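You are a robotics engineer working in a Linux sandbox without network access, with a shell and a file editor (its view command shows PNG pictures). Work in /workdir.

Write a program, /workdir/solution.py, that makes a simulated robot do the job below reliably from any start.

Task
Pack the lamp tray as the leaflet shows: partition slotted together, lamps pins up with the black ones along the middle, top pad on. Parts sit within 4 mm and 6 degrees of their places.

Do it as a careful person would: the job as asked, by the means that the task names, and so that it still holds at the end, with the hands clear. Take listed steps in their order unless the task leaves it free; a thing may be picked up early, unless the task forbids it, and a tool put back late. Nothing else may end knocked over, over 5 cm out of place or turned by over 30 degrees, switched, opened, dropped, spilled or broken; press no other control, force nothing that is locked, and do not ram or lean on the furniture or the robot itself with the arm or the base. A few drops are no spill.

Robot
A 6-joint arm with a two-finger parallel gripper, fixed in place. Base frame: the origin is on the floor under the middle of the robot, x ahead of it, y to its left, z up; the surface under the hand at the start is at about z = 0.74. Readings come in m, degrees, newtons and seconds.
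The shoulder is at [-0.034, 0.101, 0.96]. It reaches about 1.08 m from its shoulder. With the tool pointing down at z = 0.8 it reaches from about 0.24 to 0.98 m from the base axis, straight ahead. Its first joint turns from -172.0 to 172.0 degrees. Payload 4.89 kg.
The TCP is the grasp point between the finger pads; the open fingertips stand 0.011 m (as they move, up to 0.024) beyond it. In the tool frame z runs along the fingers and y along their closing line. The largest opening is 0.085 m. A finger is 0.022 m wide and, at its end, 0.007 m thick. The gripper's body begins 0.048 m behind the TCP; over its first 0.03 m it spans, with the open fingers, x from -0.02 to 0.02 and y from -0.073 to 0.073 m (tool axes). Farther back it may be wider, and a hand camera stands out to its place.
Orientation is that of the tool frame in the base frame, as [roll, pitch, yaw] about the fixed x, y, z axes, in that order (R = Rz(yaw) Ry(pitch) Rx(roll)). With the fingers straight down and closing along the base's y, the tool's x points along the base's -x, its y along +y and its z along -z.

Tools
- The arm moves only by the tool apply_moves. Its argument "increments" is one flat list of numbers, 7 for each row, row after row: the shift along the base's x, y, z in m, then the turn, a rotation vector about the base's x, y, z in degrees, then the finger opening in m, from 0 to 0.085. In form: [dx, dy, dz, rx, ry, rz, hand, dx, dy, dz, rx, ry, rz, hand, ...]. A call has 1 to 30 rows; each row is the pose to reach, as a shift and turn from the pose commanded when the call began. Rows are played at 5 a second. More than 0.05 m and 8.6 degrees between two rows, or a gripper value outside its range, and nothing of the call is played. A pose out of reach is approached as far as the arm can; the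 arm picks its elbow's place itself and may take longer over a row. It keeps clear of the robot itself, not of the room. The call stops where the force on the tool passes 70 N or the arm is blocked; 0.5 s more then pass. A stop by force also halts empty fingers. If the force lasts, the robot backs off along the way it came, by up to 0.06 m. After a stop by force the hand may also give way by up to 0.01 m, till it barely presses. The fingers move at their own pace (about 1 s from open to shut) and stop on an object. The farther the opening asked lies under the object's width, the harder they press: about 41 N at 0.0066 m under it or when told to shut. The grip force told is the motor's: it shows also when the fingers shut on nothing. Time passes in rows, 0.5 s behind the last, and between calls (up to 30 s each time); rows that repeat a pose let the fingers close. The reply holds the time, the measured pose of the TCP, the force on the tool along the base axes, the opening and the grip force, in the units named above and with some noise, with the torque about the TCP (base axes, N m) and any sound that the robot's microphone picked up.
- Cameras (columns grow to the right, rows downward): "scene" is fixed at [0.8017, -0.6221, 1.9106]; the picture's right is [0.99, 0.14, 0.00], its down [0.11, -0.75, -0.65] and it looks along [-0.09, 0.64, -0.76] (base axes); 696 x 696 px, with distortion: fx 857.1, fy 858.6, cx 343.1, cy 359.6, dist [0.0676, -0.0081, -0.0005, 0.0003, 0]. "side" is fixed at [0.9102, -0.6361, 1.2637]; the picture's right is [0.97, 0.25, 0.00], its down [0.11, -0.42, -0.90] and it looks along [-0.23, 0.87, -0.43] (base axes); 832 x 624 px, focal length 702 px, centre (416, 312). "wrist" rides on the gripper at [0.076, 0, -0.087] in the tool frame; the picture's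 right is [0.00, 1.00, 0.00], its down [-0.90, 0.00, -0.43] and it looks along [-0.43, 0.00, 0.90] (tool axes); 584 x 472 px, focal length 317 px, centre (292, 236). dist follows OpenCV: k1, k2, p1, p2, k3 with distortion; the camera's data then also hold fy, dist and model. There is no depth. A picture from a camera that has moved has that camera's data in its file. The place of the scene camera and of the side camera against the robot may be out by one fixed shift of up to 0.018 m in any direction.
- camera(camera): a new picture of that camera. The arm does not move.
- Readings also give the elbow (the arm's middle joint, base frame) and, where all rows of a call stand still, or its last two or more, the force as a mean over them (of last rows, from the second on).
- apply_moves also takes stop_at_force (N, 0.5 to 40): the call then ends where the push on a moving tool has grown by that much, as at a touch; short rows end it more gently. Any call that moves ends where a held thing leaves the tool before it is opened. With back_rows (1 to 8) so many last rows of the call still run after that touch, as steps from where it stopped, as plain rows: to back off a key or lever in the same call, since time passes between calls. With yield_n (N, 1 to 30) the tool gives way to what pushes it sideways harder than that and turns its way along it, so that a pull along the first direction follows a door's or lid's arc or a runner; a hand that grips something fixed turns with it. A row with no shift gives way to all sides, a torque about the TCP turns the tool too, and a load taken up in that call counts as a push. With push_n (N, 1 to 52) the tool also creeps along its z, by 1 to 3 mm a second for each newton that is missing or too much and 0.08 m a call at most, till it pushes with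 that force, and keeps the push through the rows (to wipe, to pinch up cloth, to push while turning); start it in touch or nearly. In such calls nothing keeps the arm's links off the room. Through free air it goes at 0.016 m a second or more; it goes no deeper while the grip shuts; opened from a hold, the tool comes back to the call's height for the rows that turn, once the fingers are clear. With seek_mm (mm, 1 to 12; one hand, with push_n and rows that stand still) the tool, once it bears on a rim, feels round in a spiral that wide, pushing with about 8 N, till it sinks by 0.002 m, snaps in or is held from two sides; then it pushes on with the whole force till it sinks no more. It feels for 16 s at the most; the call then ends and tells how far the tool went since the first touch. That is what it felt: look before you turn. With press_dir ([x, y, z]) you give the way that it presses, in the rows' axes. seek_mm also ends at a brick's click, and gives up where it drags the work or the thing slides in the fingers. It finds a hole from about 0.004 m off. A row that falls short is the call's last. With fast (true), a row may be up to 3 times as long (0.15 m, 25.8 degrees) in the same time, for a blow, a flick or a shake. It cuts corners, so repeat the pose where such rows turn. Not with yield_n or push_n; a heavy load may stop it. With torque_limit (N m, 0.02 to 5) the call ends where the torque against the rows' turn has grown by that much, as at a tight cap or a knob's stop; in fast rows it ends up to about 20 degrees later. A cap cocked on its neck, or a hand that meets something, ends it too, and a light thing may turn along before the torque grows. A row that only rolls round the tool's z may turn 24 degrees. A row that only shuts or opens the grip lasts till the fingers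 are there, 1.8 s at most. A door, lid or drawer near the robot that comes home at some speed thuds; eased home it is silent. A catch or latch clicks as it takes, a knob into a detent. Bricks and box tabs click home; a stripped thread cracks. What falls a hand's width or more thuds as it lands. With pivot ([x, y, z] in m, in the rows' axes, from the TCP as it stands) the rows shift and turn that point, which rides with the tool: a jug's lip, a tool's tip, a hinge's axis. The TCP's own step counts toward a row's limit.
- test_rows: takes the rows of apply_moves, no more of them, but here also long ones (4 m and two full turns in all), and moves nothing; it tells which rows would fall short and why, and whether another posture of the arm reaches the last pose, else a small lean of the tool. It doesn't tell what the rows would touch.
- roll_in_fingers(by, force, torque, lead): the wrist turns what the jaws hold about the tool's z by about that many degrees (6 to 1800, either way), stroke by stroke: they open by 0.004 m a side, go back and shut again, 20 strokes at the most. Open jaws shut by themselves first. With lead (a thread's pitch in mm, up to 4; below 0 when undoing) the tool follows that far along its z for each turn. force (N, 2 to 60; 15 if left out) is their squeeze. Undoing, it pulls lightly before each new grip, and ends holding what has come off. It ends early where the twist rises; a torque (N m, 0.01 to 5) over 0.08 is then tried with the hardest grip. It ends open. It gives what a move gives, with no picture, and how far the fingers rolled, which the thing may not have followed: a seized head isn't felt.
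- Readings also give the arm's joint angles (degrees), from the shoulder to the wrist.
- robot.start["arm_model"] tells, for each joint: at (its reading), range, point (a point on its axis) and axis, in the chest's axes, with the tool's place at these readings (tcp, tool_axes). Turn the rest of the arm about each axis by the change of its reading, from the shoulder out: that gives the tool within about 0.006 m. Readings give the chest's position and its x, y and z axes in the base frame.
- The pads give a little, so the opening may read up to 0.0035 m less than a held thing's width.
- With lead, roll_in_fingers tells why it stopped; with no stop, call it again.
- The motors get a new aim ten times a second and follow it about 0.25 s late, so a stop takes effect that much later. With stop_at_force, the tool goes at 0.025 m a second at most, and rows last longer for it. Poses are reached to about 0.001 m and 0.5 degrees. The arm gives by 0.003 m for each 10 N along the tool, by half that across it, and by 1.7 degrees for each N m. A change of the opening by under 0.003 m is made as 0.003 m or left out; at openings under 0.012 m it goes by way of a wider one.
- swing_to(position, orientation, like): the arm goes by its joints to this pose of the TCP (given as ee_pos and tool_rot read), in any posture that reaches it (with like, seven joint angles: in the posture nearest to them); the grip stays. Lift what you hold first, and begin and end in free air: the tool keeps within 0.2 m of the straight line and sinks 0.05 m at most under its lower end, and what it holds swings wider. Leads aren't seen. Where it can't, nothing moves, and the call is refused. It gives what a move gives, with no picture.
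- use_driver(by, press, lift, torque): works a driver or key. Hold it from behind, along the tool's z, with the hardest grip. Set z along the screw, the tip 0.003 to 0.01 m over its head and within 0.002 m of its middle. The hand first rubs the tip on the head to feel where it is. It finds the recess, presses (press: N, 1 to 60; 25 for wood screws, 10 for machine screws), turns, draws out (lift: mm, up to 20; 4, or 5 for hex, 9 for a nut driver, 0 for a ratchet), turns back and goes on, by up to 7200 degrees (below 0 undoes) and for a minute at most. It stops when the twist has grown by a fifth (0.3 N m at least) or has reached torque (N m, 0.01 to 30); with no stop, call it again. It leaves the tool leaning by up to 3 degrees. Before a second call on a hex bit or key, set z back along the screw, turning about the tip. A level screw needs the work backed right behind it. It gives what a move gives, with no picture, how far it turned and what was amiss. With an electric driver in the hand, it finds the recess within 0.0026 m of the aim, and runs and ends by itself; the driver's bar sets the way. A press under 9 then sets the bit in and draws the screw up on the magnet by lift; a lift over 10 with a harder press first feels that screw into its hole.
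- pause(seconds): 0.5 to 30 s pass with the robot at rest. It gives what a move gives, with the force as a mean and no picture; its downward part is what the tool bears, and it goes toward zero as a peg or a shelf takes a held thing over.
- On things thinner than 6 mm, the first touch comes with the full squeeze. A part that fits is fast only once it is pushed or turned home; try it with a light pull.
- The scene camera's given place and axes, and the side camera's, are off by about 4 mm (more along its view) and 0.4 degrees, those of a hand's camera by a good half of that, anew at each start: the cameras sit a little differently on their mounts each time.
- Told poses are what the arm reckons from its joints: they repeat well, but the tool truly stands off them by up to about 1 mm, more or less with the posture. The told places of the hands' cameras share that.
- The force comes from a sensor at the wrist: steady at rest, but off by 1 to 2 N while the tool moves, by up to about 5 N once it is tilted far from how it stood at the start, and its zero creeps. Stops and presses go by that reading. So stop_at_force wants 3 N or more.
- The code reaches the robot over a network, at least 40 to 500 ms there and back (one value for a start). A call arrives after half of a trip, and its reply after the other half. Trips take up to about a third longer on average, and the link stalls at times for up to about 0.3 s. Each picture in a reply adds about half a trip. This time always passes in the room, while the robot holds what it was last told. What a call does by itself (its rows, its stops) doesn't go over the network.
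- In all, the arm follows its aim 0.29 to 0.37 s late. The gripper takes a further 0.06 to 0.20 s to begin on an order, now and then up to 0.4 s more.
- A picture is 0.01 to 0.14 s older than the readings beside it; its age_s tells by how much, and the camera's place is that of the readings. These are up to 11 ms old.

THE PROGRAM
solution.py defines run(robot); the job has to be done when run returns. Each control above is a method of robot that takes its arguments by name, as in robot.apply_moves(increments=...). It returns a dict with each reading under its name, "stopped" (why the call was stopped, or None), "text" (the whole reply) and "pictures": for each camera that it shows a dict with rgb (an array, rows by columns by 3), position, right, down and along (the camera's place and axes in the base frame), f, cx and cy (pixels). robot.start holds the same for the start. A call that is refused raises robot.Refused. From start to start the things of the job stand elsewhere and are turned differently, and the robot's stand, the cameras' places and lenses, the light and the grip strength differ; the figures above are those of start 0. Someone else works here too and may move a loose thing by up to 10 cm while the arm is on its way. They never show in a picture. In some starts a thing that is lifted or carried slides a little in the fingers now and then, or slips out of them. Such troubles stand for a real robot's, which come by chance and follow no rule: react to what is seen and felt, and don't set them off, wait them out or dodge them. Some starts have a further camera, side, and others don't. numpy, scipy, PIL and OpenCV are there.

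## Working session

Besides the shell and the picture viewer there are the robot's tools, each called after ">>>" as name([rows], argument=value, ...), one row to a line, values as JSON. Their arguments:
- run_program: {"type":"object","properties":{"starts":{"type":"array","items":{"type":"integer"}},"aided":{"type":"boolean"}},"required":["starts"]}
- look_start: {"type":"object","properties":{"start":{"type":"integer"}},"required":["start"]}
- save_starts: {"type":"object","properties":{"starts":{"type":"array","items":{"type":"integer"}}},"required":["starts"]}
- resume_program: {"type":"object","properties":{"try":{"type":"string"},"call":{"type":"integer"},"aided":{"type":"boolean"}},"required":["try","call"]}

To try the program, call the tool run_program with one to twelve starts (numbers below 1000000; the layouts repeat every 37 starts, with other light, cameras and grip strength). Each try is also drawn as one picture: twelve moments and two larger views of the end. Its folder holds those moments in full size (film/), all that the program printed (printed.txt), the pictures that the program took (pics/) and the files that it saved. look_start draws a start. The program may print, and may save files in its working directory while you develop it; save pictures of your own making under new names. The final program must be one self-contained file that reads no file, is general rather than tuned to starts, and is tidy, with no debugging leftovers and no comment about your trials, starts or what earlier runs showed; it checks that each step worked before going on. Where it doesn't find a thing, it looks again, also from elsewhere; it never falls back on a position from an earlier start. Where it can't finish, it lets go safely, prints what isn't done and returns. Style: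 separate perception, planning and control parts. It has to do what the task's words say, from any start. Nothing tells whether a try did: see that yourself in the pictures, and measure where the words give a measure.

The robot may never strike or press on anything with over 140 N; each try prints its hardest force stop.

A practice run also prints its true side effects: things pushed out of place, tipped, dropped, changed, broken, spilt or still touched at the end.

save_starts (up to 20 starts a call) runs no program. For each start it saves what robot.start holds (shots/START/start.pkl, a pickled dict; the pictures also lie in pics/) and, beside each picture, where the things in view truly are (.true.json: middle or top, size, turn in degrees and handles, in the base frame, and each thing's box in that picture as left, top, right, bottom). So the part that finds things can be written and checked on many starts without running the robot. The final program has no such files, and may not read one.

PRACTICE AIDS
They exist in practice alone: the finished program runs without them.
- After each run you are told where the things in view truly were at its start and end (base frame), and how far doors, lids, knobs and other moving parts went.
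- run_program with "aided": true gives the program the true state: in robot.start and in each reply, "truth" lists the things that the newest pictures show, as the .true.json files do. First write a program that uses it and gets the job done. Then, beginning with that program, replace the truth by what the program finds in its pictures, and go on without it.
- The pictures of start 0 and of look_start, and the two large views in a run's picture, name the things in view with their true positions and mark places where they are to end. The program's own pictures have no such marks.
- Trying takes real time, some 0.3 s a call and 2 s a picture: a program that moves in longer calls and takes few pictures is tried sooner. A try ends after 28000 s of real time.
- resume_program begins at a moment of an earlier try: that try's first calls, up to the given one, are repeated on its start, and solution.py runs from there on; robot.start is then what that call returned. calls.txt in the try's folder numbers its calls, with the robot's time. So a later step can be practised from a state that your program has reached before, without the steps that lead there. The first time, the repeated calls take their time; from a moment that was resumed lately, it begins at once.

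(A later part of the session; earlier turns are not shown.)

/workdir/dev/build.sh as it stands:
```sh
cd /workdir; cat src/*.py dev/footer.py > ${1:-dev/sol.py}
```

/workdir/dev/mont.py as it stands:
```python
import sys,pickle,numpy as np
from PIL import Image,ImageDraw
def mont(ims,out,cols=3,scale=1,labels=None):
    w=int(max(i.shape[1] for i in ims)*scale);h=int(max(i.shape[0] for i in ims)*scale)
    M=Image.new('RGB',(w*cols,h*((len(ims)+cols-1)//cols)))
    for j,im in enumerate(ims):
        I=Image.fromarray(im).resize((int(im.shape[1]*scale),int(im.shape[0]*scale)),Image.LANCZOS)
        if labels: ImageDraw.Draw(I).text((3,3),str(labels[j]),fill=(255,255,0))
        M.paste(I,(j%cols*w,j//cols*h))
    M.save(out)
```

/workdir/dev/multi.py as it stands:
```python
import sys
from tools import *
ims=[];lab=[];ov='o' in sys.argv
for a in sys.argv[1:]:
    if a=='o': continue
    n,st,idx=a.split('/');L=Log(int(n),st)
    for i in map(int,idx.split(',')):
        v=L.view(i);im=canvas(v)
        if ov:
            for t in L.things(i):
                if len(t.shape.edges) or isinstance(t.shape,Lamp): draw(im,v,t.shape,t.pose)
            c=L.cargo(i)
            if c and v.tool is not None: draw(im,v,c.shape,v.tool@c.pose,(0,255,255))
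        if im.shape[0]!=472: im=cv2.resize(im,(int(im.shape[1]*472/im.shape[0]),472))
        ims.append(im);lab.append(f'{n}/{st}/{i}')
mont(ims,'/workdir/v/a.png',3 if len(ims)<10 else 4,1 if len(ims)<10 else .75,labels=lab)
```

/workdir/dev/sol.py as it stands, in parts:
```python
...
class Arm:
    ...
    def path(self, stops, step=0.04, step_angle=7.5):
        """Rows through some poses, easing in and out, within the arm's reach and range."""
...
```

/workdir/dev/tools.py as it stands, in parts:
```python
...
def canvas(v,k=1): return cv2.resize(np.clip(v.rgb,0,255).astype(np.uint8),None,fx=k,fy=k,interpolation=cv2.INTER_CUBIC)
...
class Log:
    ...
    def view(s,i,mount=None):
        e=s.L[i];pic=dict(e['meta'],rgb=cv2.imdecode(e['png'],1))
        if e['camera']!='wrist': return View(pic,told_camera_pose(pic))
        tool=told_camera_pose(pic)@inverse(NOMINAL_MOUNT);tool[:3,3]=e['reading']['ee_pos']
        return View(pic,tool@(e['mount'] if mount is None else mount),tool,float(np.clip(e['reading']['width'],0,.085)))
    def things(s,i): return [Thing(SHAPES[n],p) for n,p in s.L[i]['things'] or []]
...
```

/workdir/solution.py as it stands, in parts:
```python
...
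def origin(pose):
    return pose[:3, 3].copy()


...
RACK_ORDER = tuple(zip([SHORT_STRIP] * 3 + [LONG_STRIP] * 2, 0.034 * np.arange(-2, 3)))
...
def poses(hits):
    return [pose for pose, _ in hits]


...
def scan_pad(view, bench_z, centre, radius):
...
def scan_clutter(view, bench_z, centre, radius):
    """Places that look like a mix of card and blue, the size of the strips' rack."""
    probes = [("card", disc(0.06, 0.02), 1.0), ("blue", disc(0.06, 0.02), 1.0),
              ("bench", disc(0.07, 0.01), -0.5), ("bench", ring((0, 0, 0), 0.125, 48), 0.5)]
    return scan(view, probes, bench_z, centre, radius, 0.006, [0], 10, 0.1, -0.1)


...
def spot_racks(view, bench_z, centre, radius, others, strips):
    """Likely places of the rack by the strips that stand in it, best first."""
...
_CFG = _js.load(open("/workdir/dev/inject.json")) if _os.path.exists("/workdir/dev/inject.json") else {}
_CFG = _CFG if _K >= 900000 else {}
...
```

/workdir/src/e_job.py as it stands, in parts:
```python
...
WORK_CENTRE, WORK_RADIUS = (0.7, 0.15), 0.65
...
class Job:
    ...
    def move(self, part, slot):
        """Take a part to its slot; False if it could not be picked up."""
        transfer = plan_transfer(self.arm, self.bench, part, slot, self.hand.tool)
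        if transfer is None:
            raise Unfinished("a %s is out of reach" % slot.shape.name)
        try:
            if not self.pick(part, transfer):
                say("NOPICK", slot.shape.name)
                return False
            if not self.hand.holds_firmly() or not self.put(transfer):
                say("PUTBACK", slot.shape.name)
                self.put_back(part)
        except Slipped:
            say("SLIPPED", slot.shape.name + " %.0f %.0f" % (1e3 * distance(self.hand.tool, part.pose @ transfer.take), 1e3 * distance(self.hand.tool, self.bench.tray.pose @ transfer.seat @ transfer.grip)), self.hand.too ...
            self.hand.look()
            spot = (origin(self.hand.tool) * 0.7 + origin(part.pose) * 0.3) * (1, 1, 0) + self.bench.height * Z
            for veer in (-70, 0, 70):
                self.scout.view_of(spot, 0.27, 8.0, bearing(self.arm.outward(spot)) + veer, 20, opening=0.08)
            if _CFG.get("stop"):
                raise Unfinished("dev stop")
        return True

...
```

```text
truly, at the end (base frame, m): lamp tray middle [0.591, 0.013, 0.764], turned 56.0 degrees; long partition strip middle [0.568, 0.029, 0.762], turned 56.0 degrees; long partition strip middle [0.615, -0.002, 0.762], turned 56.0 degrees; short partition strip middle [0.693, -0.223, 0.766], turned -48.0 degrees; short partition strip middle [0.718, -0.2, 0.766], turned -48.0 degrees; short partition strip middle [0.716, -0.145, 0.766], turned -46.0 degrees; white spot lamp middle [0.409, 0.084, 0.769], turned 153.0 degrees; white spot lamp middle [0.467, 0.16, 0.769], turned 126.0 degrees; white spot lamp middle [0.751, 0.152, 0.769], turned 108.0 degrees; white spot lamp middle [0.623, 0.543, 0.769], turned 113.0 degrees; black spot lamp middle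 [0.329, 0.21, 0.769], turned 178.0 degrees; black spot lamp middle [0.329, 0.351, 0.769], turned -71.0 degrees; black spot lamp middle [0.469, 0.372, 0.769], turned -76.0 degrees; black spot lamp middle [0.669, 0.217, 0.769], turned 93.0 degrees; white spot lamp middle [0.399, 0.421, 0.769], turned 46.0 degrees; white spot lamp middle [0.563, 0.253, 0.769], turned -153.0 degrees
                                                                                                                                                                                                                                                                                                                                                                                                                                                                                                                                                                                                                                                                                                                                                                                                                                                                                                                                                                                                                                                                                                                                                                                                                                                                                                                                                                                                                                                                                                                                                                                                                                                                                                                                                                                                                                                                                                                                                                                                                                                                                                 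                                                                                                                                                                                                                                                                                                                                                                                   
SUMMARY packed 2 events ['INJECT short strip', 'SLIPPED short strip 205 109']
cpu 8.393141707 calls 80 pics 26

start 900003: the program ran to its end; ended at 277 s after 127 calls; force stops 0; side effects: none; picture: runs/011_start900003/film.png
truly, at the start (base frame, m): lamp tray middle [0.785, 0.163, 0.764], turned -42.0 degrees; long partition strip middle [0.889, -0.107, 0.766], turned -53.0 degrees; long partition strip middle [0.916, -0.086, 0.766], turned -53.0 degrees; short partition strip middle [0.808, -0.168, 0.766], turned -53.0 degrees; short partition strip middle [0.835, -0.147, 0.766], turned -53.0 degrees; short partition strip middle [0.862, -0.127, 0.766], turned -53.0 degrees; white spot lamp middle [0.564, 0.109, 0.769], turned -107.0 degrees; white spot lamp middle [0.375, 0.332, 0.769], turned 48.0 degrees; white spot lamp middle [0.709, -0.016, 0.769], turned 41.0 degrees; white spot lamp middle [0.647, 0.393, 0.769], turned -35.0 degrees; black spot lamp middle [0.645, 0.049, 0.769], turned -57.0 degrees; black spot lamp middle [0.46, 0.399, 0.769], turned -15.0 degrees; black spot lamp middle [0.448, 0.188, 0.769], turned -114.0 degrees; black spot lamp middle [0.63, 0.291, 0.769], turned -1.0 degrees; white spot lamp middle [0.511, 0.314, 0.769], turned 136.0 degrees; white spot lamp middle [0.406, 0.263, 0.769], turned -145.0 degrees
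truly, at the end (base frame, m): lamp tray middle [0.785, 0.163, 0.764], turned -42.0 degrees; long partition strip middle [0.766, 0.141, 0.762], turned -42.0 degrees; long partition strip middle [0.804, 0.184, 0.762], turned -41.0 degrees; short partition strip middle [0.808, -0.168, 0.766], turned -53.0 degrees; short partition strip middle [0.81, -0.087, 0.779], turned -33.0 degrees; short partition strip middle [0.785, 0.163, 0.762], turned 49.0 degrees; white spot lamp middle [0.564, 0.109, 0.769], turned -107.0 degrees; white spot lamp middle [0.375, 0.332, 0.769], turned 48.0 degrees; white spot lamp middle [0.709, -0.016, 0.769], turned 41.0 degrees; white spot lamp middle [0.647, 0.393, 0.769], turned -35.0 degrees; black spot lamp middle [0.645, 0.049, 0.769], turned -57.0 degrees; black spot lamp middle [0.46, 0.399, 0.769], turned -15.0 degrees; black spot lamp middle [0.448, 0.188, 0.769], turned -114.0 degrees; black spot lamp middle [0.63, 0.291, 0.769], turned -1.0 degrees; white spot lamp middle [0.511, 0.314, 0.769], turned 136.0 degrees; white spot lamp middle [0.406, 0.263, 0.769], turned -145.0 degrees
                                                                                                                                                                                                                                                                                                                                                                                                                                                                                                                                                                                                                                                                                                                                                                                                                                                                                                                                                                                                                                                                                                                                                                                                                                                                                                         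                                                                                                                                                                                                                                                                                                                                                                                                                                                                                                                                                                                                                                                                                                                                                                                                                                                                                                                                                                                                                                                                                                                                                                   
SUMMARY packed 3 events ['INJECT short strip', 'SLIPPED short strip 174 230']
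cpu 29.055340747000002 calls 127 pics 41

start 900004: the program ran to its end; ended at 256 s after 130 calls; force stops 0; side effects: none; picture: runs/011_start900004/film.png
truly, at the start (base frame, m): lamp tray middle [0.742, 0.233, 0.764], turned -45.0 degrees; long partition strip middle [0.853, -0.016, 0.766], turned -57.0 degrees; long partition strip middle [0.882, 0.003, 0.766], turned -57.0 degrees; short partition strip middle [0.768, -0.071, 0.766], turned -57.0 degrees; short partition strip middle [0.796, -0.052, 0.766], turned -57.0 degrees; short partition strip middle [0.825, -0.034, 0.766], turned -57.0 degrees; white spot lamp middle [0.802, 0.383, 0.769], turned -172.0 degrees; white spot lamp middle [0.395, 0.408, 0.769], turned 63.0 degrees; white spot lamp middle [0.604, 0.104, 0.769], turned 64.0 degrees; white spot lamp middle [0.561, 0.496, 0.769], turned -57.0 degrees; black spot lamp middle [0.501, 0.21, 0.769], turned 18.0 degrees; black spot lamp middle [0.409, 0.303, 0.769], turned -154.0 degrees; black spot lamp middle [0.588, 0.397, 0.769], turned 49.0 degrees; black spot lamp middle [0.627, 0.565, 0.769], turned 17.0 degrees; white spot lamp middle [0.511, 0.321, 0.769], turned -127.0 degrees; white spot lamp middle [0.481, 0.461, 0.769], turned 123.0 degrees
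truly, at the end (base frame, m): lamp tray middle [0.742, 0.233, 0.764], turned -45.0 degrees; long partition strip middle [0.722, 0.212, 0.762], turned -45.0 degrees; long partition strip middle [0.762, 0.253, 0.762], turned -45.0 degrees; short partition strip middle [0.767, -0.071, 0.766], turned -57.0 degrees; short partition strip middle [0.702, 0.273, 0.762], turned 45.0 degrees; short partition strip middle [0.742, 0.232, 0.762], turned 45.0 degrees; white spot lamp middle [0.802, 0.383, 0.769], turned -172.0 degrees; white spot lamp middle [0.395, 0.408, 0.769], turned 63.0 degrees; white spot lamp middle [0.604, 0.104, 0.769], turned 64.0 degrees; white spot lamp middle [0.561, 0.496, 0.769], turned -57.0 degrees; black spot lamp middle [0.501, 0.21, 0.769], turned 18.0 degrees; black spot lamp middle [0.409, 0.303, 0.769], turned -154.0 degrees; black spot lamp middle [0.588, 0.397, 0.769], turned 49.0 degrees; black spot lamp middle [0.627, 0.565, 0.769], turned 17.0 degrees; white spot lamp middle [0.511, 0.321, 0.769], turned -127.0 degrees; white spot lamp middle [0.481, 0.461, 0.769], turned 123.0 degrees
                                                                                                                                                                                                                                                                                                                                                                                                                                                                                                                                                                                                                                                                                                                                                                                                                                                                                                                                                                                                                                                                                                                                                                                                                                                                                                            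                                                                                                                                                                                                                                                                                                                                                                                                                                                                                                                                                                                                                                                                                                                                                                                                                                                                                                                                                                                                                                                                                                                                                                                  
SUMMARY packed 4 events ['SHORT 13', 'SLIPPED short strip 30 266']
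cpu 9.432297428 calls 130 pics 34

start 900005: the program ran to its end; ended at 93 s after 42 calls; force stops 0; side effects: none; picture: runs/011_start900005/film.png
truly, at the start (base frame, m): lamp tray middle [0.816, 0.164, 0.764], turned -43.0 degrees; long partition strip middle [0.975, -0.106, 0.766], turned -43.0 degrees; long partition strip middle [0.998, -0.081, 0.766], turned -43.0 degrees; short partition strip middle [0.906, -0.181, 0.766], turned -43.0 degrees; short partition strip middle [0.929, -0.156, 0.766], turned -43.0 degrees; short partition strip middle [0.952, -0.131, 0.766], turned -43.0 degrees; white spot lamp middle [0.551, 0.411, 0.769], turned -86.0 degrees; white spot lamp middle [0.459, 0.325, 0.769], turned -101.0 degrees; white spot lamp middle [0.638, 0.24, 0.769], turned -144.0 degrees; white spot lamp middle [0.774, 0.379, 0.769], turned -51.0 degrees; black spot lamp middle [0.545, 0.173, 0.769], turned -10.0 degrees; black spot lamp middle [0.828, 0.526, 0.769], turned 50.0 degrees; black spot lamp middle [0.641, 0.08, 0.769], turned -14.0 degrees; black spot lamp middle [0.765, 0.467, 0.769], turned 133.0 degrees; white spot lamp middle [0.496, 0.245, 0.769], turned 139.0 degrees; white spot lamp middle [0.648, 0.495, 0.769], turned 61.0 degrees
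truly, at the end (base frame, m): lamp tray middle [0.816, 0.164, 0.764], turned -43.0 degrees; long partition strip middle [0.975, -0.106, 0.766], turned -43.0 degrees; long partition strip middle [0.893, 0.102, 0.802], turned -43.0 degrees; short partition strip middle [0.906, -0.181, 0.766], turned -43.0 degrees; short partition strip middle [0.929, -0.156, 0.766], turned -43.0 degrees; short partition strip middle [0.952, -0.131, 0.766], turned -43.0 degrees; white spot lamp middle [0.551, 0.411, 0.769], turned -86.0 degrees; white spot lamp middle [0.459, 0.325, 0.769], turned -101.0 degrees; white spot lamp middle [0.638, 0.24, 0.769], turned -144.0 degrees; white spot lamp middle [0.774, 0.379, 0.769], turned -51.0 degrees; black spot lamp middle [0.545, 0.173, 0.769], turned -10.0 degrees; black spot lamp middle [0.828, 0.526, 0.769], turned 50.0 degrees; black spot lamp middle [0.641, 0.08, 0.769], turned -14.0 degrees; black spot lamp middle [0.765, 0.467, 0.769], turned 133.0 degrees; white spot lamp middle [0.496, 0.245, 0.769], turned 139.0 degrees; white spot lamp middle [0.648, 0.495, 0.769], turned 61.0 degrees
                                                                                                                                                                                                                                                                                                                                                                                                                                                                                                                                                                                                                                                                                                                                                                                                                                                                                                                                                                                                                                                                                                                                                                                                                                                                                                      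                                                                                                                                                                                                                                                                                                                                                                                                                                                                                                                                                                                                                                                                                                                                                                                                                                                                                                                                                                                                                                                                                                                                                                          
SUMMARY packed 0 events ['INJECT long strip', 'SLIPPED long strip 286 106']
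cpu 7.518652984999999 calls 42 pics 18

start 900006: the program ran to its end; ended at 88 s after 42 calls; force stops 0; side effects: none; picture: runs/011_start900006/film.png
truly, at the start (base frame, m): lamp tray middle [0.792, 0.098, 0.764], turned -46.0 degrees; long partition strip middle [0.972, -0.133, 0.766], turned -51.0 degrees; long partition strip middle [0.998, -0.112, 0.766], turned -51.0 degrees; short partition strip middle [0.892, -0.197, 0.766], turned -51.0 degrees; short partition strip middle [0.919, -0.176, 0.766], turned -51.0 degrees; short partition strip middle [0.945, -0.154, 0.766], turned -51.0 degrees; white spot lamp middle [0.614, 0.214, 0.769], turned -73.0 degrees; white spot lamp middle [0.502, 0.252, 0.769], turned -46.0 degrees; white spot lamp middle [0.711, -0.032, 0.769], turned -79.0 degrees; white spot lamp middle [0.876, 0.265, 0.769], turned -40.0 degrees; black spot lamp middle [0.527, 0.161, 0.769], turned -150.0 degrees; black spot lamp middle [0.403, 0.308, 0.769], turned -15.0 degrees; black spot lamp middle [0.708, 0.387, 0.769], turned 130.0 degrees; black spot lamp middle [0.629, 0.466, 0.769], turned 157.0 degrees; white spot lamp middle [0.599, 0.343, 0.769], turned 142.0 degrees; white spot lamp middle [0.515, 0.374, 0.769], turned -36.0 degrees
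truly, at the end (base frame, m): lamp tray middle [0.792, 0.098, 0.764], turned -46.0 degrees; long partition strip middle [0.972, -0.133, 0.766], turned -51.0 degrees; long partition strip middle [0.897, 0.017, 0.804], turned -48.0 degrees; short partition strip middle [0.892, -0.197, 0.766], turned -51.0 degrees; short partition strip middle [0.919, -0.176, 0.766], turned -51.0 degrees; short partition strip middle [0.945, -0.154, 0.766], turned -51.0 degrees; white spot lamp middle [0.614, 0.214, 0.769], turned -73.0 degrees; white spot lamp middle [0.502, 0.252, 0.769], turned -46.0 degrees; white spot lamp middle [0.711, -0.032, 0.769], turned -79.0 degrees; white spot lamp middle [0.876, 0.265, 0.769], turned -40.0 degrees; black spot lamp middle [0.527, 0.161, 0.769], turned -150.0 degrees; black spot lamp middle [0.403, 0.308, 0.769], turned -15.0 degrees; black spot lamp middle [0.708, 0.387, 0.769], turned 130.0 degrees; black spot lamp middle [0.629, 0.466, 0.769], turned 157.0 degrees; white spot lamp middle [0.599, 0.343, 0.769], turned 142.0 degrees; white spot lamp middle [0.515, 0.374, 0.769], turned -36.0 degrees
                                                                                                                                                                                                                                                                                                                                                                                                                                                                                                                                                                                                                                                                                                                                                                                                                                                                                                                                                                                                                                                                                                                                                                                                                                                                                                  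                                                                                                                                                                                                                                                                                                                                                                                                                                                                                                                                                                                                                                                                                                                                                                                                                                                                                                                                                                                                                                                                                                                                                                                    
SUMMARY packed 0 events ['INJECT long strip', 'SLIPPED long strip 269 109']
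cpu 7.490620663 calls 42 pics 18

start 900007: the program ran to its end; ended at 121 s after 62 calls; force stops 0; side effects: none; picture: runs/011_start900007/film.png
truly, at the start (base frame, m): lamp tray middle [0.742, 0.092, 0.764], turned -45.0 degrees; long partition strip middle [0.845, -0.167, 0.766], turned -49.0 degrees; long partition strip middle [0.87, -0.145, 0.766], turned -49.0 degrees; short partition strip middle [0.767, -0.233, 0.766], turned -49.0 degrees; short partition strip middle [0.793, -0.211, 0.766], turned -49.0 degrees; short partition strip middle [0.819, -0.189, 0.766], turned -49.0 degrees; white spot lamp middle [0.697, -0.106, 0.769], turned 152.0 degrees; white spot lamp middle [0.57, 0.041, 0.769], turned 110.0 degrees; white spot lamp middle [0.54, 0.167, 0.769], turned -125.0 degrees; white spot lamp middle [0.487, 0.082, 0.769], turned -84.0 degrees; black spot lamp middle [0.415, 0.202, 0.769], turned -44.0 degrees; black spot lamp middle [0.348, 0.245, 0.769], turned 138.0 degrees; black spot lamp middle [0.889, 0.176, 0.769], turned -53.0 degrees; black spot lamp middle [0.608, 0.224, 0.769], turned -141.0 degrees; white spot lamp middle [0.621, -0.046, 0.769], turned -89.0 degrees; white spot lamp middle [0.652, 0.429, 0.769], turned 54.0 degrees
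truly, at the end (base frame, m): lamp tray middle [0.742, 0.092, 0.764], turned -45.0 degrees; long partition strip middle [0.761, -0.024, 0.8], turned -47.0 degrees; long partition strip middle [0.762, 0.113, 0.762], turned -45.0 degrees; short partition strip middle [0.767, -0.233, 0.766], turned -49.0 degrees; short partition strip middle [0.793, -0.211, 0.766], turned -49.0 degrees; short partition strip middle [0.819, -0.189, 0.766], turned -49.0 degrees; white spot lamp middle [0.697, -0.106, 0.769], turned 152.0 degrees; white spot lamp middle [0.57, 0.041, 0.769], turned 110.0 degrees; white spot lamp middle [0.54, 0.167, 0.769], turned -125.0 degrees; white spot lamp middle [0.487, 0.082, 0.769], turned -84.0 degrees; black spot lamp middle [0.415, 0.202, 0.769], turned -44.0 degrees; black spot lamp middle [0.348, 0.245, 0.769], turned 138.0 degrees; black spot lamp middle [0.889, 0.176, 0.769], turned -53.0 degrees; black spot lamp middle [0.608, 0.224, 0.769], turned -141.0 degrees; white spot lamp middle [0.621, -0.046, 0.769], turned -89.0 degrees; white spot lamp middle [0.652, 0.429, 0.769], turned 54.0 degrees
                                                                                                                                                                                                                                                                                                                                                                                                                                                                                                                                                                                                                                                                                                                                                                                                                                                                                                                                                                                                                                                                                                                                                                                                                                                                                                     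                                                                                                                                                                                                                                                                                                                                                                                                                                                                                                                                                                                                                                                                                                                                                                                                                                                                                                                                                                                                                                                                                                                                                                            
SUMMARY packed 1 events ['INJECT long strip', 'SLIPPED long strip 314 97']
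cpu 8.073091613999999 calls 62 pics 22

start 900008: the program ran to its end; ended at 166 s after 87 calls; force stops 0; side effects: none; picture: runs/011_start900008/film.png
truly, at the start (base frame, m): lamp tray middle [0.662, 0.238, 0.764], turned -48.0 degrees; long partition strip middle [0.809, -0.015, 0.766], turned -46.0 degrees; long partition strip middle [0.834, 0.009, 0.766], turned -46.0 degrees; short partition strip middle [0.736, -0.085, 0.766], turned -46.0 degrees; short partition strip middle [0.76, -0.062, 0.766], turned -46.0 degrees; short partition strip middle [0.785, -0.038, 0.766], turned -46.0 degrees; white spot lamp middle [0.622, 0.036, 0.769], turned 99.0 degrees; white spot lamp middle [0.294, 0.37, 0.769], turned -75.0 degrees; white spot lamp middle [0.485, 0.208, 0.769], turned 85.0 degrees; white spot lamp middle [0.636, 0.461, 0.769], turned 46.0 degrees; black spot lamp middle [0.506, 0.112, 0.769], turned -130.0 degrees; black spot lamp middle [0.363, 0.425, 0.769], turned 10.0 degrees; black spot lamp middle [0.703, 0.402, 0.769], turned -132.0 degrees; black spot lamp middle [0.574, 0.673, 0.769], turned -165.0 degrees; white spot lamp middle [0.45, 0.331, 0.769], turned 136.0 degrees; white spot lamp middle [0.462, 0.476, 0.769], turned -171.0 degrees
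truly, at the end (base frame, m): lamp tray middle [0.661, 0.237, 0.764], turned -48.0 degrees; long partition strip middle [0.64, 0.218, 0.762], turned -47.0 degrees; long partition strip middle [0.682, 0.257, 0.762], turned -48.0 degrees; short partition strip middle [0.736, -0.085, 0.766], turned -46.0 degrees; short partition strip middle [0.76, -0.062, 0.766], turned -46.0 degrees; short partition strip middle [0.723, 0.068, 0.753], turned -2.0 degrees; white spot lamp middle [0.622, 0.036, 0.769], turned 99.0 degrees; white spot lamp middle [0.294, 0.37, 0.769], turned -75.0 degrees; white spot lamp middle [0.485, 0.208, 0.769], turned 85.0 degrees; white spot lamp middle [0.636, 0.461, 0.769], turned 46.0 degrees; black spot lamp middle [0.506, 0.112, 0.769], turned -130.0 degrees; black spot lamp middle [0.363, 0.425, 0.769], turned 10.0 degrees; black spot lamp middle [0.703, 0.402, 0.769], turned -132.0 degrees; black spot lamp middle [0.574, 0.673, 0.769], turned -165.0 degrees; white spot lamp middle [0.45, 0.331, 0.769], turned 136.0 degrees; white spot lamp middle [0.462, 0.476, 0.769], turned -171.0 degrees
                                                                                                                                                                                                                                                                                                                                                                                                                                                                                                                                                                                                                                                                                                                                                                                                                                                                                                                                                                                                                                                                                                                                                                                                                                                                                                           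                                                                                                                                                                                                                                                                                                                                                                                                                                                                                                                                                                                                                                                                                                                                                                                                                                                                                                                                                                                                                                                                                                                                                                         
SUMMARY packed 2 events ['INJECT short strip', 'SLIPPED short strip 215 144']
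cpu 8.773960275 calls 87 pics 26

start 900009: the program ran to its end; ended at 269 s after 124 calls; force stops 0; side effects: none; picture: runs/011_start900009/film.png
truly, at the start (base frame, m): lamp tray middle [0.813, 0.092, 0.764], turned -45.0 degrees; long partition strip middle [0.916, -0.17, 0.766], turned -42.0 degrees; long partition strip middle [0.939, -0.145, 0.766], turned -42.0 degrees; short partition strip middle [0.848, -0.245, 0.766], turned -42.0 degrees; short partition strip middle [0.871, -0.22, 0.766], turned -42.0 degrees; short partition strip middle [0.893, -0.195, 0.766], turned -42.0 degrees; white spot lamp middle [0.625, 0.077, 0.769], turned -144.0 degrees; white spot lamp middle [0.426, 0.209, 0.769], turned -64.0 degrees; white spot lamp middle [0.629, 0.274, 0.769], turned 28.0 degrees; white spot lamp middle [0.766, 0.292, 0.769], turned -29.0 degrees; black spot lamp middle [0.482, 0.152, 0.769], turned -63.0 degrees; black spot lamp middle [0.513, 0.264, 0.769], turned -145.0 degrees; black spot lamp middle [0.862, 0.262, 0.769], turned -114.0 degrees; black spot lamp middle [0.765, 0.409, 0.769], turned 137.0 degrees; white spot lamp middle [0.681, -0.008, 0.769], turned 49.0 degrees; white spot lamp middle [0.565, 0.357, 0.769], turned 7.0 degrees
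truly, at the end (base frame, m): lamp tray middle [0.813, 0.092, 0.764], turned -45.0 degrees; long partition strip middle [0.792, 0.072, 0.762], turned -45.0 degrees; long partition strip middle [0.833, 0.112, 0.762], turned -45.0 degrees; short partition strip middle [0.848, -0.245, 0.766], turned -42.0 degrees; short partition strip middle [0.87, -0.218, 0.766], turned -43.0 degrees; short partition strip middle [0.812, 0.092, 0.762], turned 45.0 degrees; white spot lamp middle [0.625, 0.077, 0.769], turned -144.0 degrees; white spot lamp middle [0.426, 0.209, 0.769], turned -64.0 degrees; white spot lamp middle [0.629, 0.274, 0.769], turned 28.0 degrees; white spot lamp middle [0.766, 0.292, 0.769], turned -29.0 degrees; black spot lamp middle [0.482, 0.152, 0.769], turned -63.0 degrees; black spot lamp middle [0.513, 0.264, 0.769], turned -145.0 degrees; black spot lamp middle [0.862, 0.262, 0.769], turned -114.0 degrees; black spot lamp middle [0.765, 0.409, 0.769], turned 137.0 degrees; white spot lamp middle [0.681, -0.008, 0.769], turned 49.0 degrees; white spot lamp middle [0.565, 0.357, 0.769], turned 7.0 degrees
                                                                                                                                                                                                                                                                                                                                                                                                                                                                                                                                                                                                                                                                                                                                                                                                                                                                                                                                                                                                                                                                                                                                                                                                                                                                                                        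                                                                                                                                                                                                                                                                                                                                                                                                                                                                                                                                                                                                                                                                                                                                                                                                                                                                                                                                                                                                                                                                                                                                                                           
SUMMARY packed 3 events ['INJECT short strip', 'SLIPPED short strip 130 286']
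cpu 28.11857869 calls 124 pics 41
```

```bash
cd /workdir
python3 - <<'E'
import sys;sys.path.insert(0,'dev')
from tools import *
ims=[];lab=[]
for k in (0,1,2,3,5,6,7,8,9):
    L=Log(11,900000+k);ims.append(canvas(L.view(len(L)-2)));lab.append(k)
    for t in L.L[-2]['truth'] or L.L[-2]['reading'].get('truth'):
        if 'strip' in t['name'] and t.get('tilt',0)>1: print(k,t['name'],t['centre'],t['yaw'],t['tilt'])
mont(ims,'/workdir/v/a.png',3,1,labels=lab)
E
grep -c PIC runs/011_start900003/printed.txt; grep -v "^ *$" runs/011_start900009/printed.txt | sed -n 14,60p | cut -c1-110 | grep -v "(0.[0-4]"
```

```text
1 long partition strip [0.863, 0.074, 0.782] -38.0 89
5 long partition strip [0.893, 0.102, 0.802] -43.0 21
6 long partition strip [0.897, 0.017, 0.804] -48.0 13
7 long partition strip [0.761, -0.024, 0.8] -47.0 20
8 short partition strip [0.723, 0.068, 0.753] -2.0 97
41
PIC 10 call 21 wrist t 42.0
PIC 11 call 23 wrist t 48.5
PIC 12 call 25 wrist t 53.0
PIC 13 call 27 wrist t 57.5
PIC 14 call 29 wrist t 63.8
PIC 15 call 31 wrist t 68.0
PIC 16 call 33 wrist t 73.5
PIC 17 call 35 wrist t 78.1
PIC 18 call 37 wrist t 82.4
PIC 19 call 39 wrist t 88.7
PIC 20 call 41 wrist t 92.8
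PIC 21 call 43 wrist t 99.5
PIC 22 call 45 wrist t 104.7
    rack [893.8 -196.8 739.9 | 0.0 0.0 -42.0] (0.6667 0.9444 0.9778 0.9423 0.9231)
PIC 23 call 47 wrist t 107.6
    rack [891.8 -194.8 739.9 | 0.0 0.0 -42.0] (1.0000 0.7414 0.8000 0.9620 0.9038)
    strip Fit([938.7 -144.8 747.9 | 0.0 0.0 -42.5] 0.90 0.11mm)
PIC 24 call 49 wrist t 109.9
    above [0.7 -0.4 0.0 | 0.0 0.0 -0.1] 0.8191 0.0003
    gripped 0.0028
PIC 25 call 56 wrist t 124.8
    tray [0.4 0.1 0.0 | 0.0 0.0 0.0] 0.9380 0.0000
    lowered 0.0002 (1.1000 0.1000 2.3000) (-0.0200 0.1600 0.0000)
PIC 26 call 66 wrist t 148.8
    tray [-0.0 -0.3 0.0 | 0.0 0.0 0.1] 0.9587 0.0000
    packed long strip [0.0 0.0 0.0 | 0.0 0.0 -0.0] 0.8000
PIC 27 call 68 wrist t 153.1
    rack [893.8 -194.8 739.9 | 0.0 0.0 -42.0] (1.0000 0.8298 0.8852 0.9423)
    strip Fit([916.3 -169.6 747.9 | 0.0 0.0 -42.4] 0.94 0.11mm)
PIC 28 call 70 wrist t 155.3
    above [0.3 0.0 0.0 | 0.0 0.0 0.0] 0.8617 0.0003
    gripped 0.0028
PIC 29 call 77 wrist t 170.3
    tray [-0.2 -0.2 0.0 | 0.0 0.0 0.0] 0.9754 0.0000
    lowered 0.0002 (-0.4000 0.6000 1.0000) (-0.0700 -0.0400 0.0000)
PIC 30 call 86 wrist t 191.9
    tray [-0.0 -0.2 0.0 | 0.0 0.0 -0.1] 0.7920 0.0000
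    packed long strip [-0.0 -0.0 0.0 | 0.0 -0.3 0.0] 0.7900
PIC 31 call 88 wrist t 196.2
    rack [893.8 -194.8 739.9 | 0.0 0.0 -42.0] (0.8507 0.7759 0.9000)
    strip Fit([893.5 -194.7 747.9 | 0.0 0.0 -42.6] 0.90 0.11mm)
PIC 32 call 90 wrist t 198.2
    above [-0.1 -0.2 0.0 | 0.0 0.0 0.1] 0.9000 0.0001
    gripped 0.0028
PIC 33 call 97 wrist t 214.1
    tray [0.0 0.1 0.0 | 0.0 0.0 0.0] 0.9517 0.0000
```

View /workdir/v/a.png

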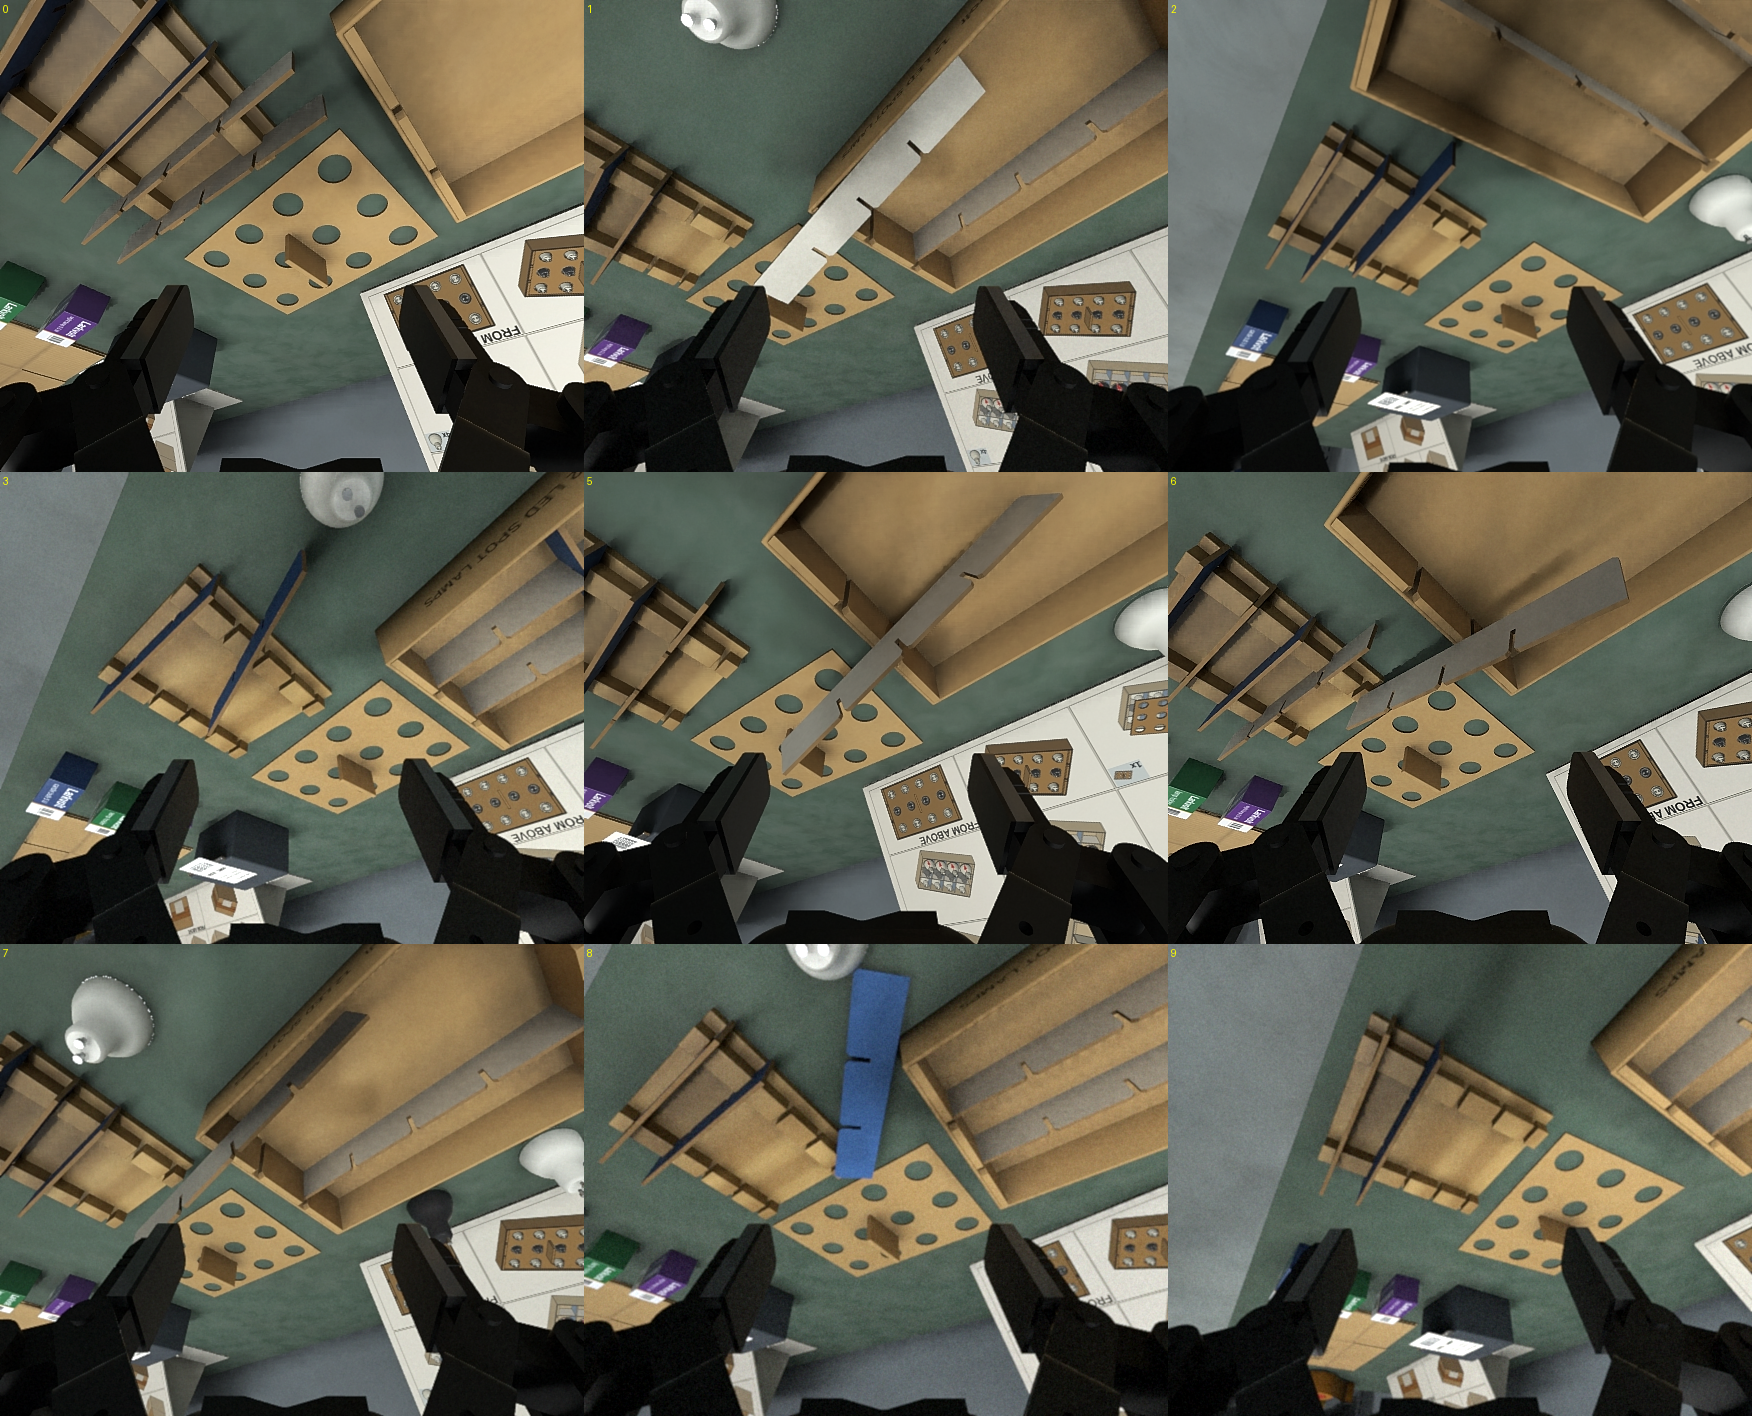

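```bash
cd /workdir && python3 - <<'E'
p='src/e_job.py';s=open(p).read()
s=s.replace('''            spot = (origin(self.hand.tool) * 0.7 + origin(part.pose) * 0.3) * (1, 1, 0) + self.bench.height * Z
''','''            spot = origin(self.hand.tool) * (1, 1, 0) + self.bench.height * Z
''')
s=s.replace('''            if _CFG.get("stop"):''','''            if _CFG.get("stop") and len(_DONE) >= _CFG["stop"]:''')
open(p,'w').write(s)
E
echo '{"slots": [[5,6,7,8],[7,8,9,10],[9,10,11,12],[11,12,13,14],[6,8,13,14],[8,10,13,15]], "share": [0.15, 0.85], "stop": 3}' > dev/inject.json; bash dev/build.sh solution.py
cat > dev/t22.py <<'E'
from tools import *
for k in (900003,900009):
    L=Log(11,k)
    v=L.view(9);tray=L.things(9)[0];bz=tray.pose[2,3]
    truth=[t for t in L.L[10]['reading']['truth'] if 'short' in t['name']] if L.L[10]['reading'].get('truth') else None
    print(k,[fmt(p) for p in spot_racks(v,bz,WORK_CENTRE,WORK_RADIUS,[tray.pose]+poses(scan_pad(v,bz,WORK_CENTRE,WORK_RADIUS))[:1],RACK_ORDER)[:4]])
    print([ (fmt(p),round(s,2)) for p,s in scan_clutter(v,bz,WORK_CENTRE,WORK_RADIUS)][:6])
E
python3 dev/t22.py; python3 dev/multi.py 11/900009/9,10,11,12,13,14,15,16,17,18,19,20; cp v/a.png v/b.png
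```

```text
900003 ['[864.0 -140.0 740.0 | 0.0 0.0 -52.0]', '[892.0 -120.0 740.0 | 0.0 0.0 -52.0]', '[884.0 -166.0 740.0 | 0.0 0.0 128.0]']
[('[856.0 -144.0 740.0 | 0.0 0.0 0.0]', 0.23), ('[730.0 222.0 740.0 | 0.0 0.0 0.0]', 0.22), ('[814.0 150.0 740.0 | 0.0 0.0 0.0]', 0.21), ('[1036.0 0.0 740.0 | 0.0 0.0 0.0]', 0.16), ('[1204.0 -186.0 740.0 | 0.0 0.0 0.0]', 0.06), ('[1300.0 60.0 740.0 | 0.0 0.0 0.0]', 0.05)]
900009 ['[894.0 -202.0 739.9 | 0.0 0.0 -42.0]', '[918.0 -224.0 739.9 | 0.0 0.0 138.0]', '[870.0 -226.0 739.9 | 0.0 0.0 -42.0]']
[('[856.0 66.0 739.9 | 0.0 0.0 0.0]', 0.22), ('[760.0 150.0 739.9 | 0.0 0.0 0.0]', 0.19), ('[1066.0 -78.0 739.9 | 0.0 0.0 0.0]', 0.14), ('[892.0 -198.0 739.9 | 0.0 0.0 0.0]', 0.08), ('[1330.0 -228.0 739.9 | 0.0 0.0 0.0]', 0.07), ('[1180.0 -402.0 739.9 | 0.0 0.0 0.0]', 0.05)]
```

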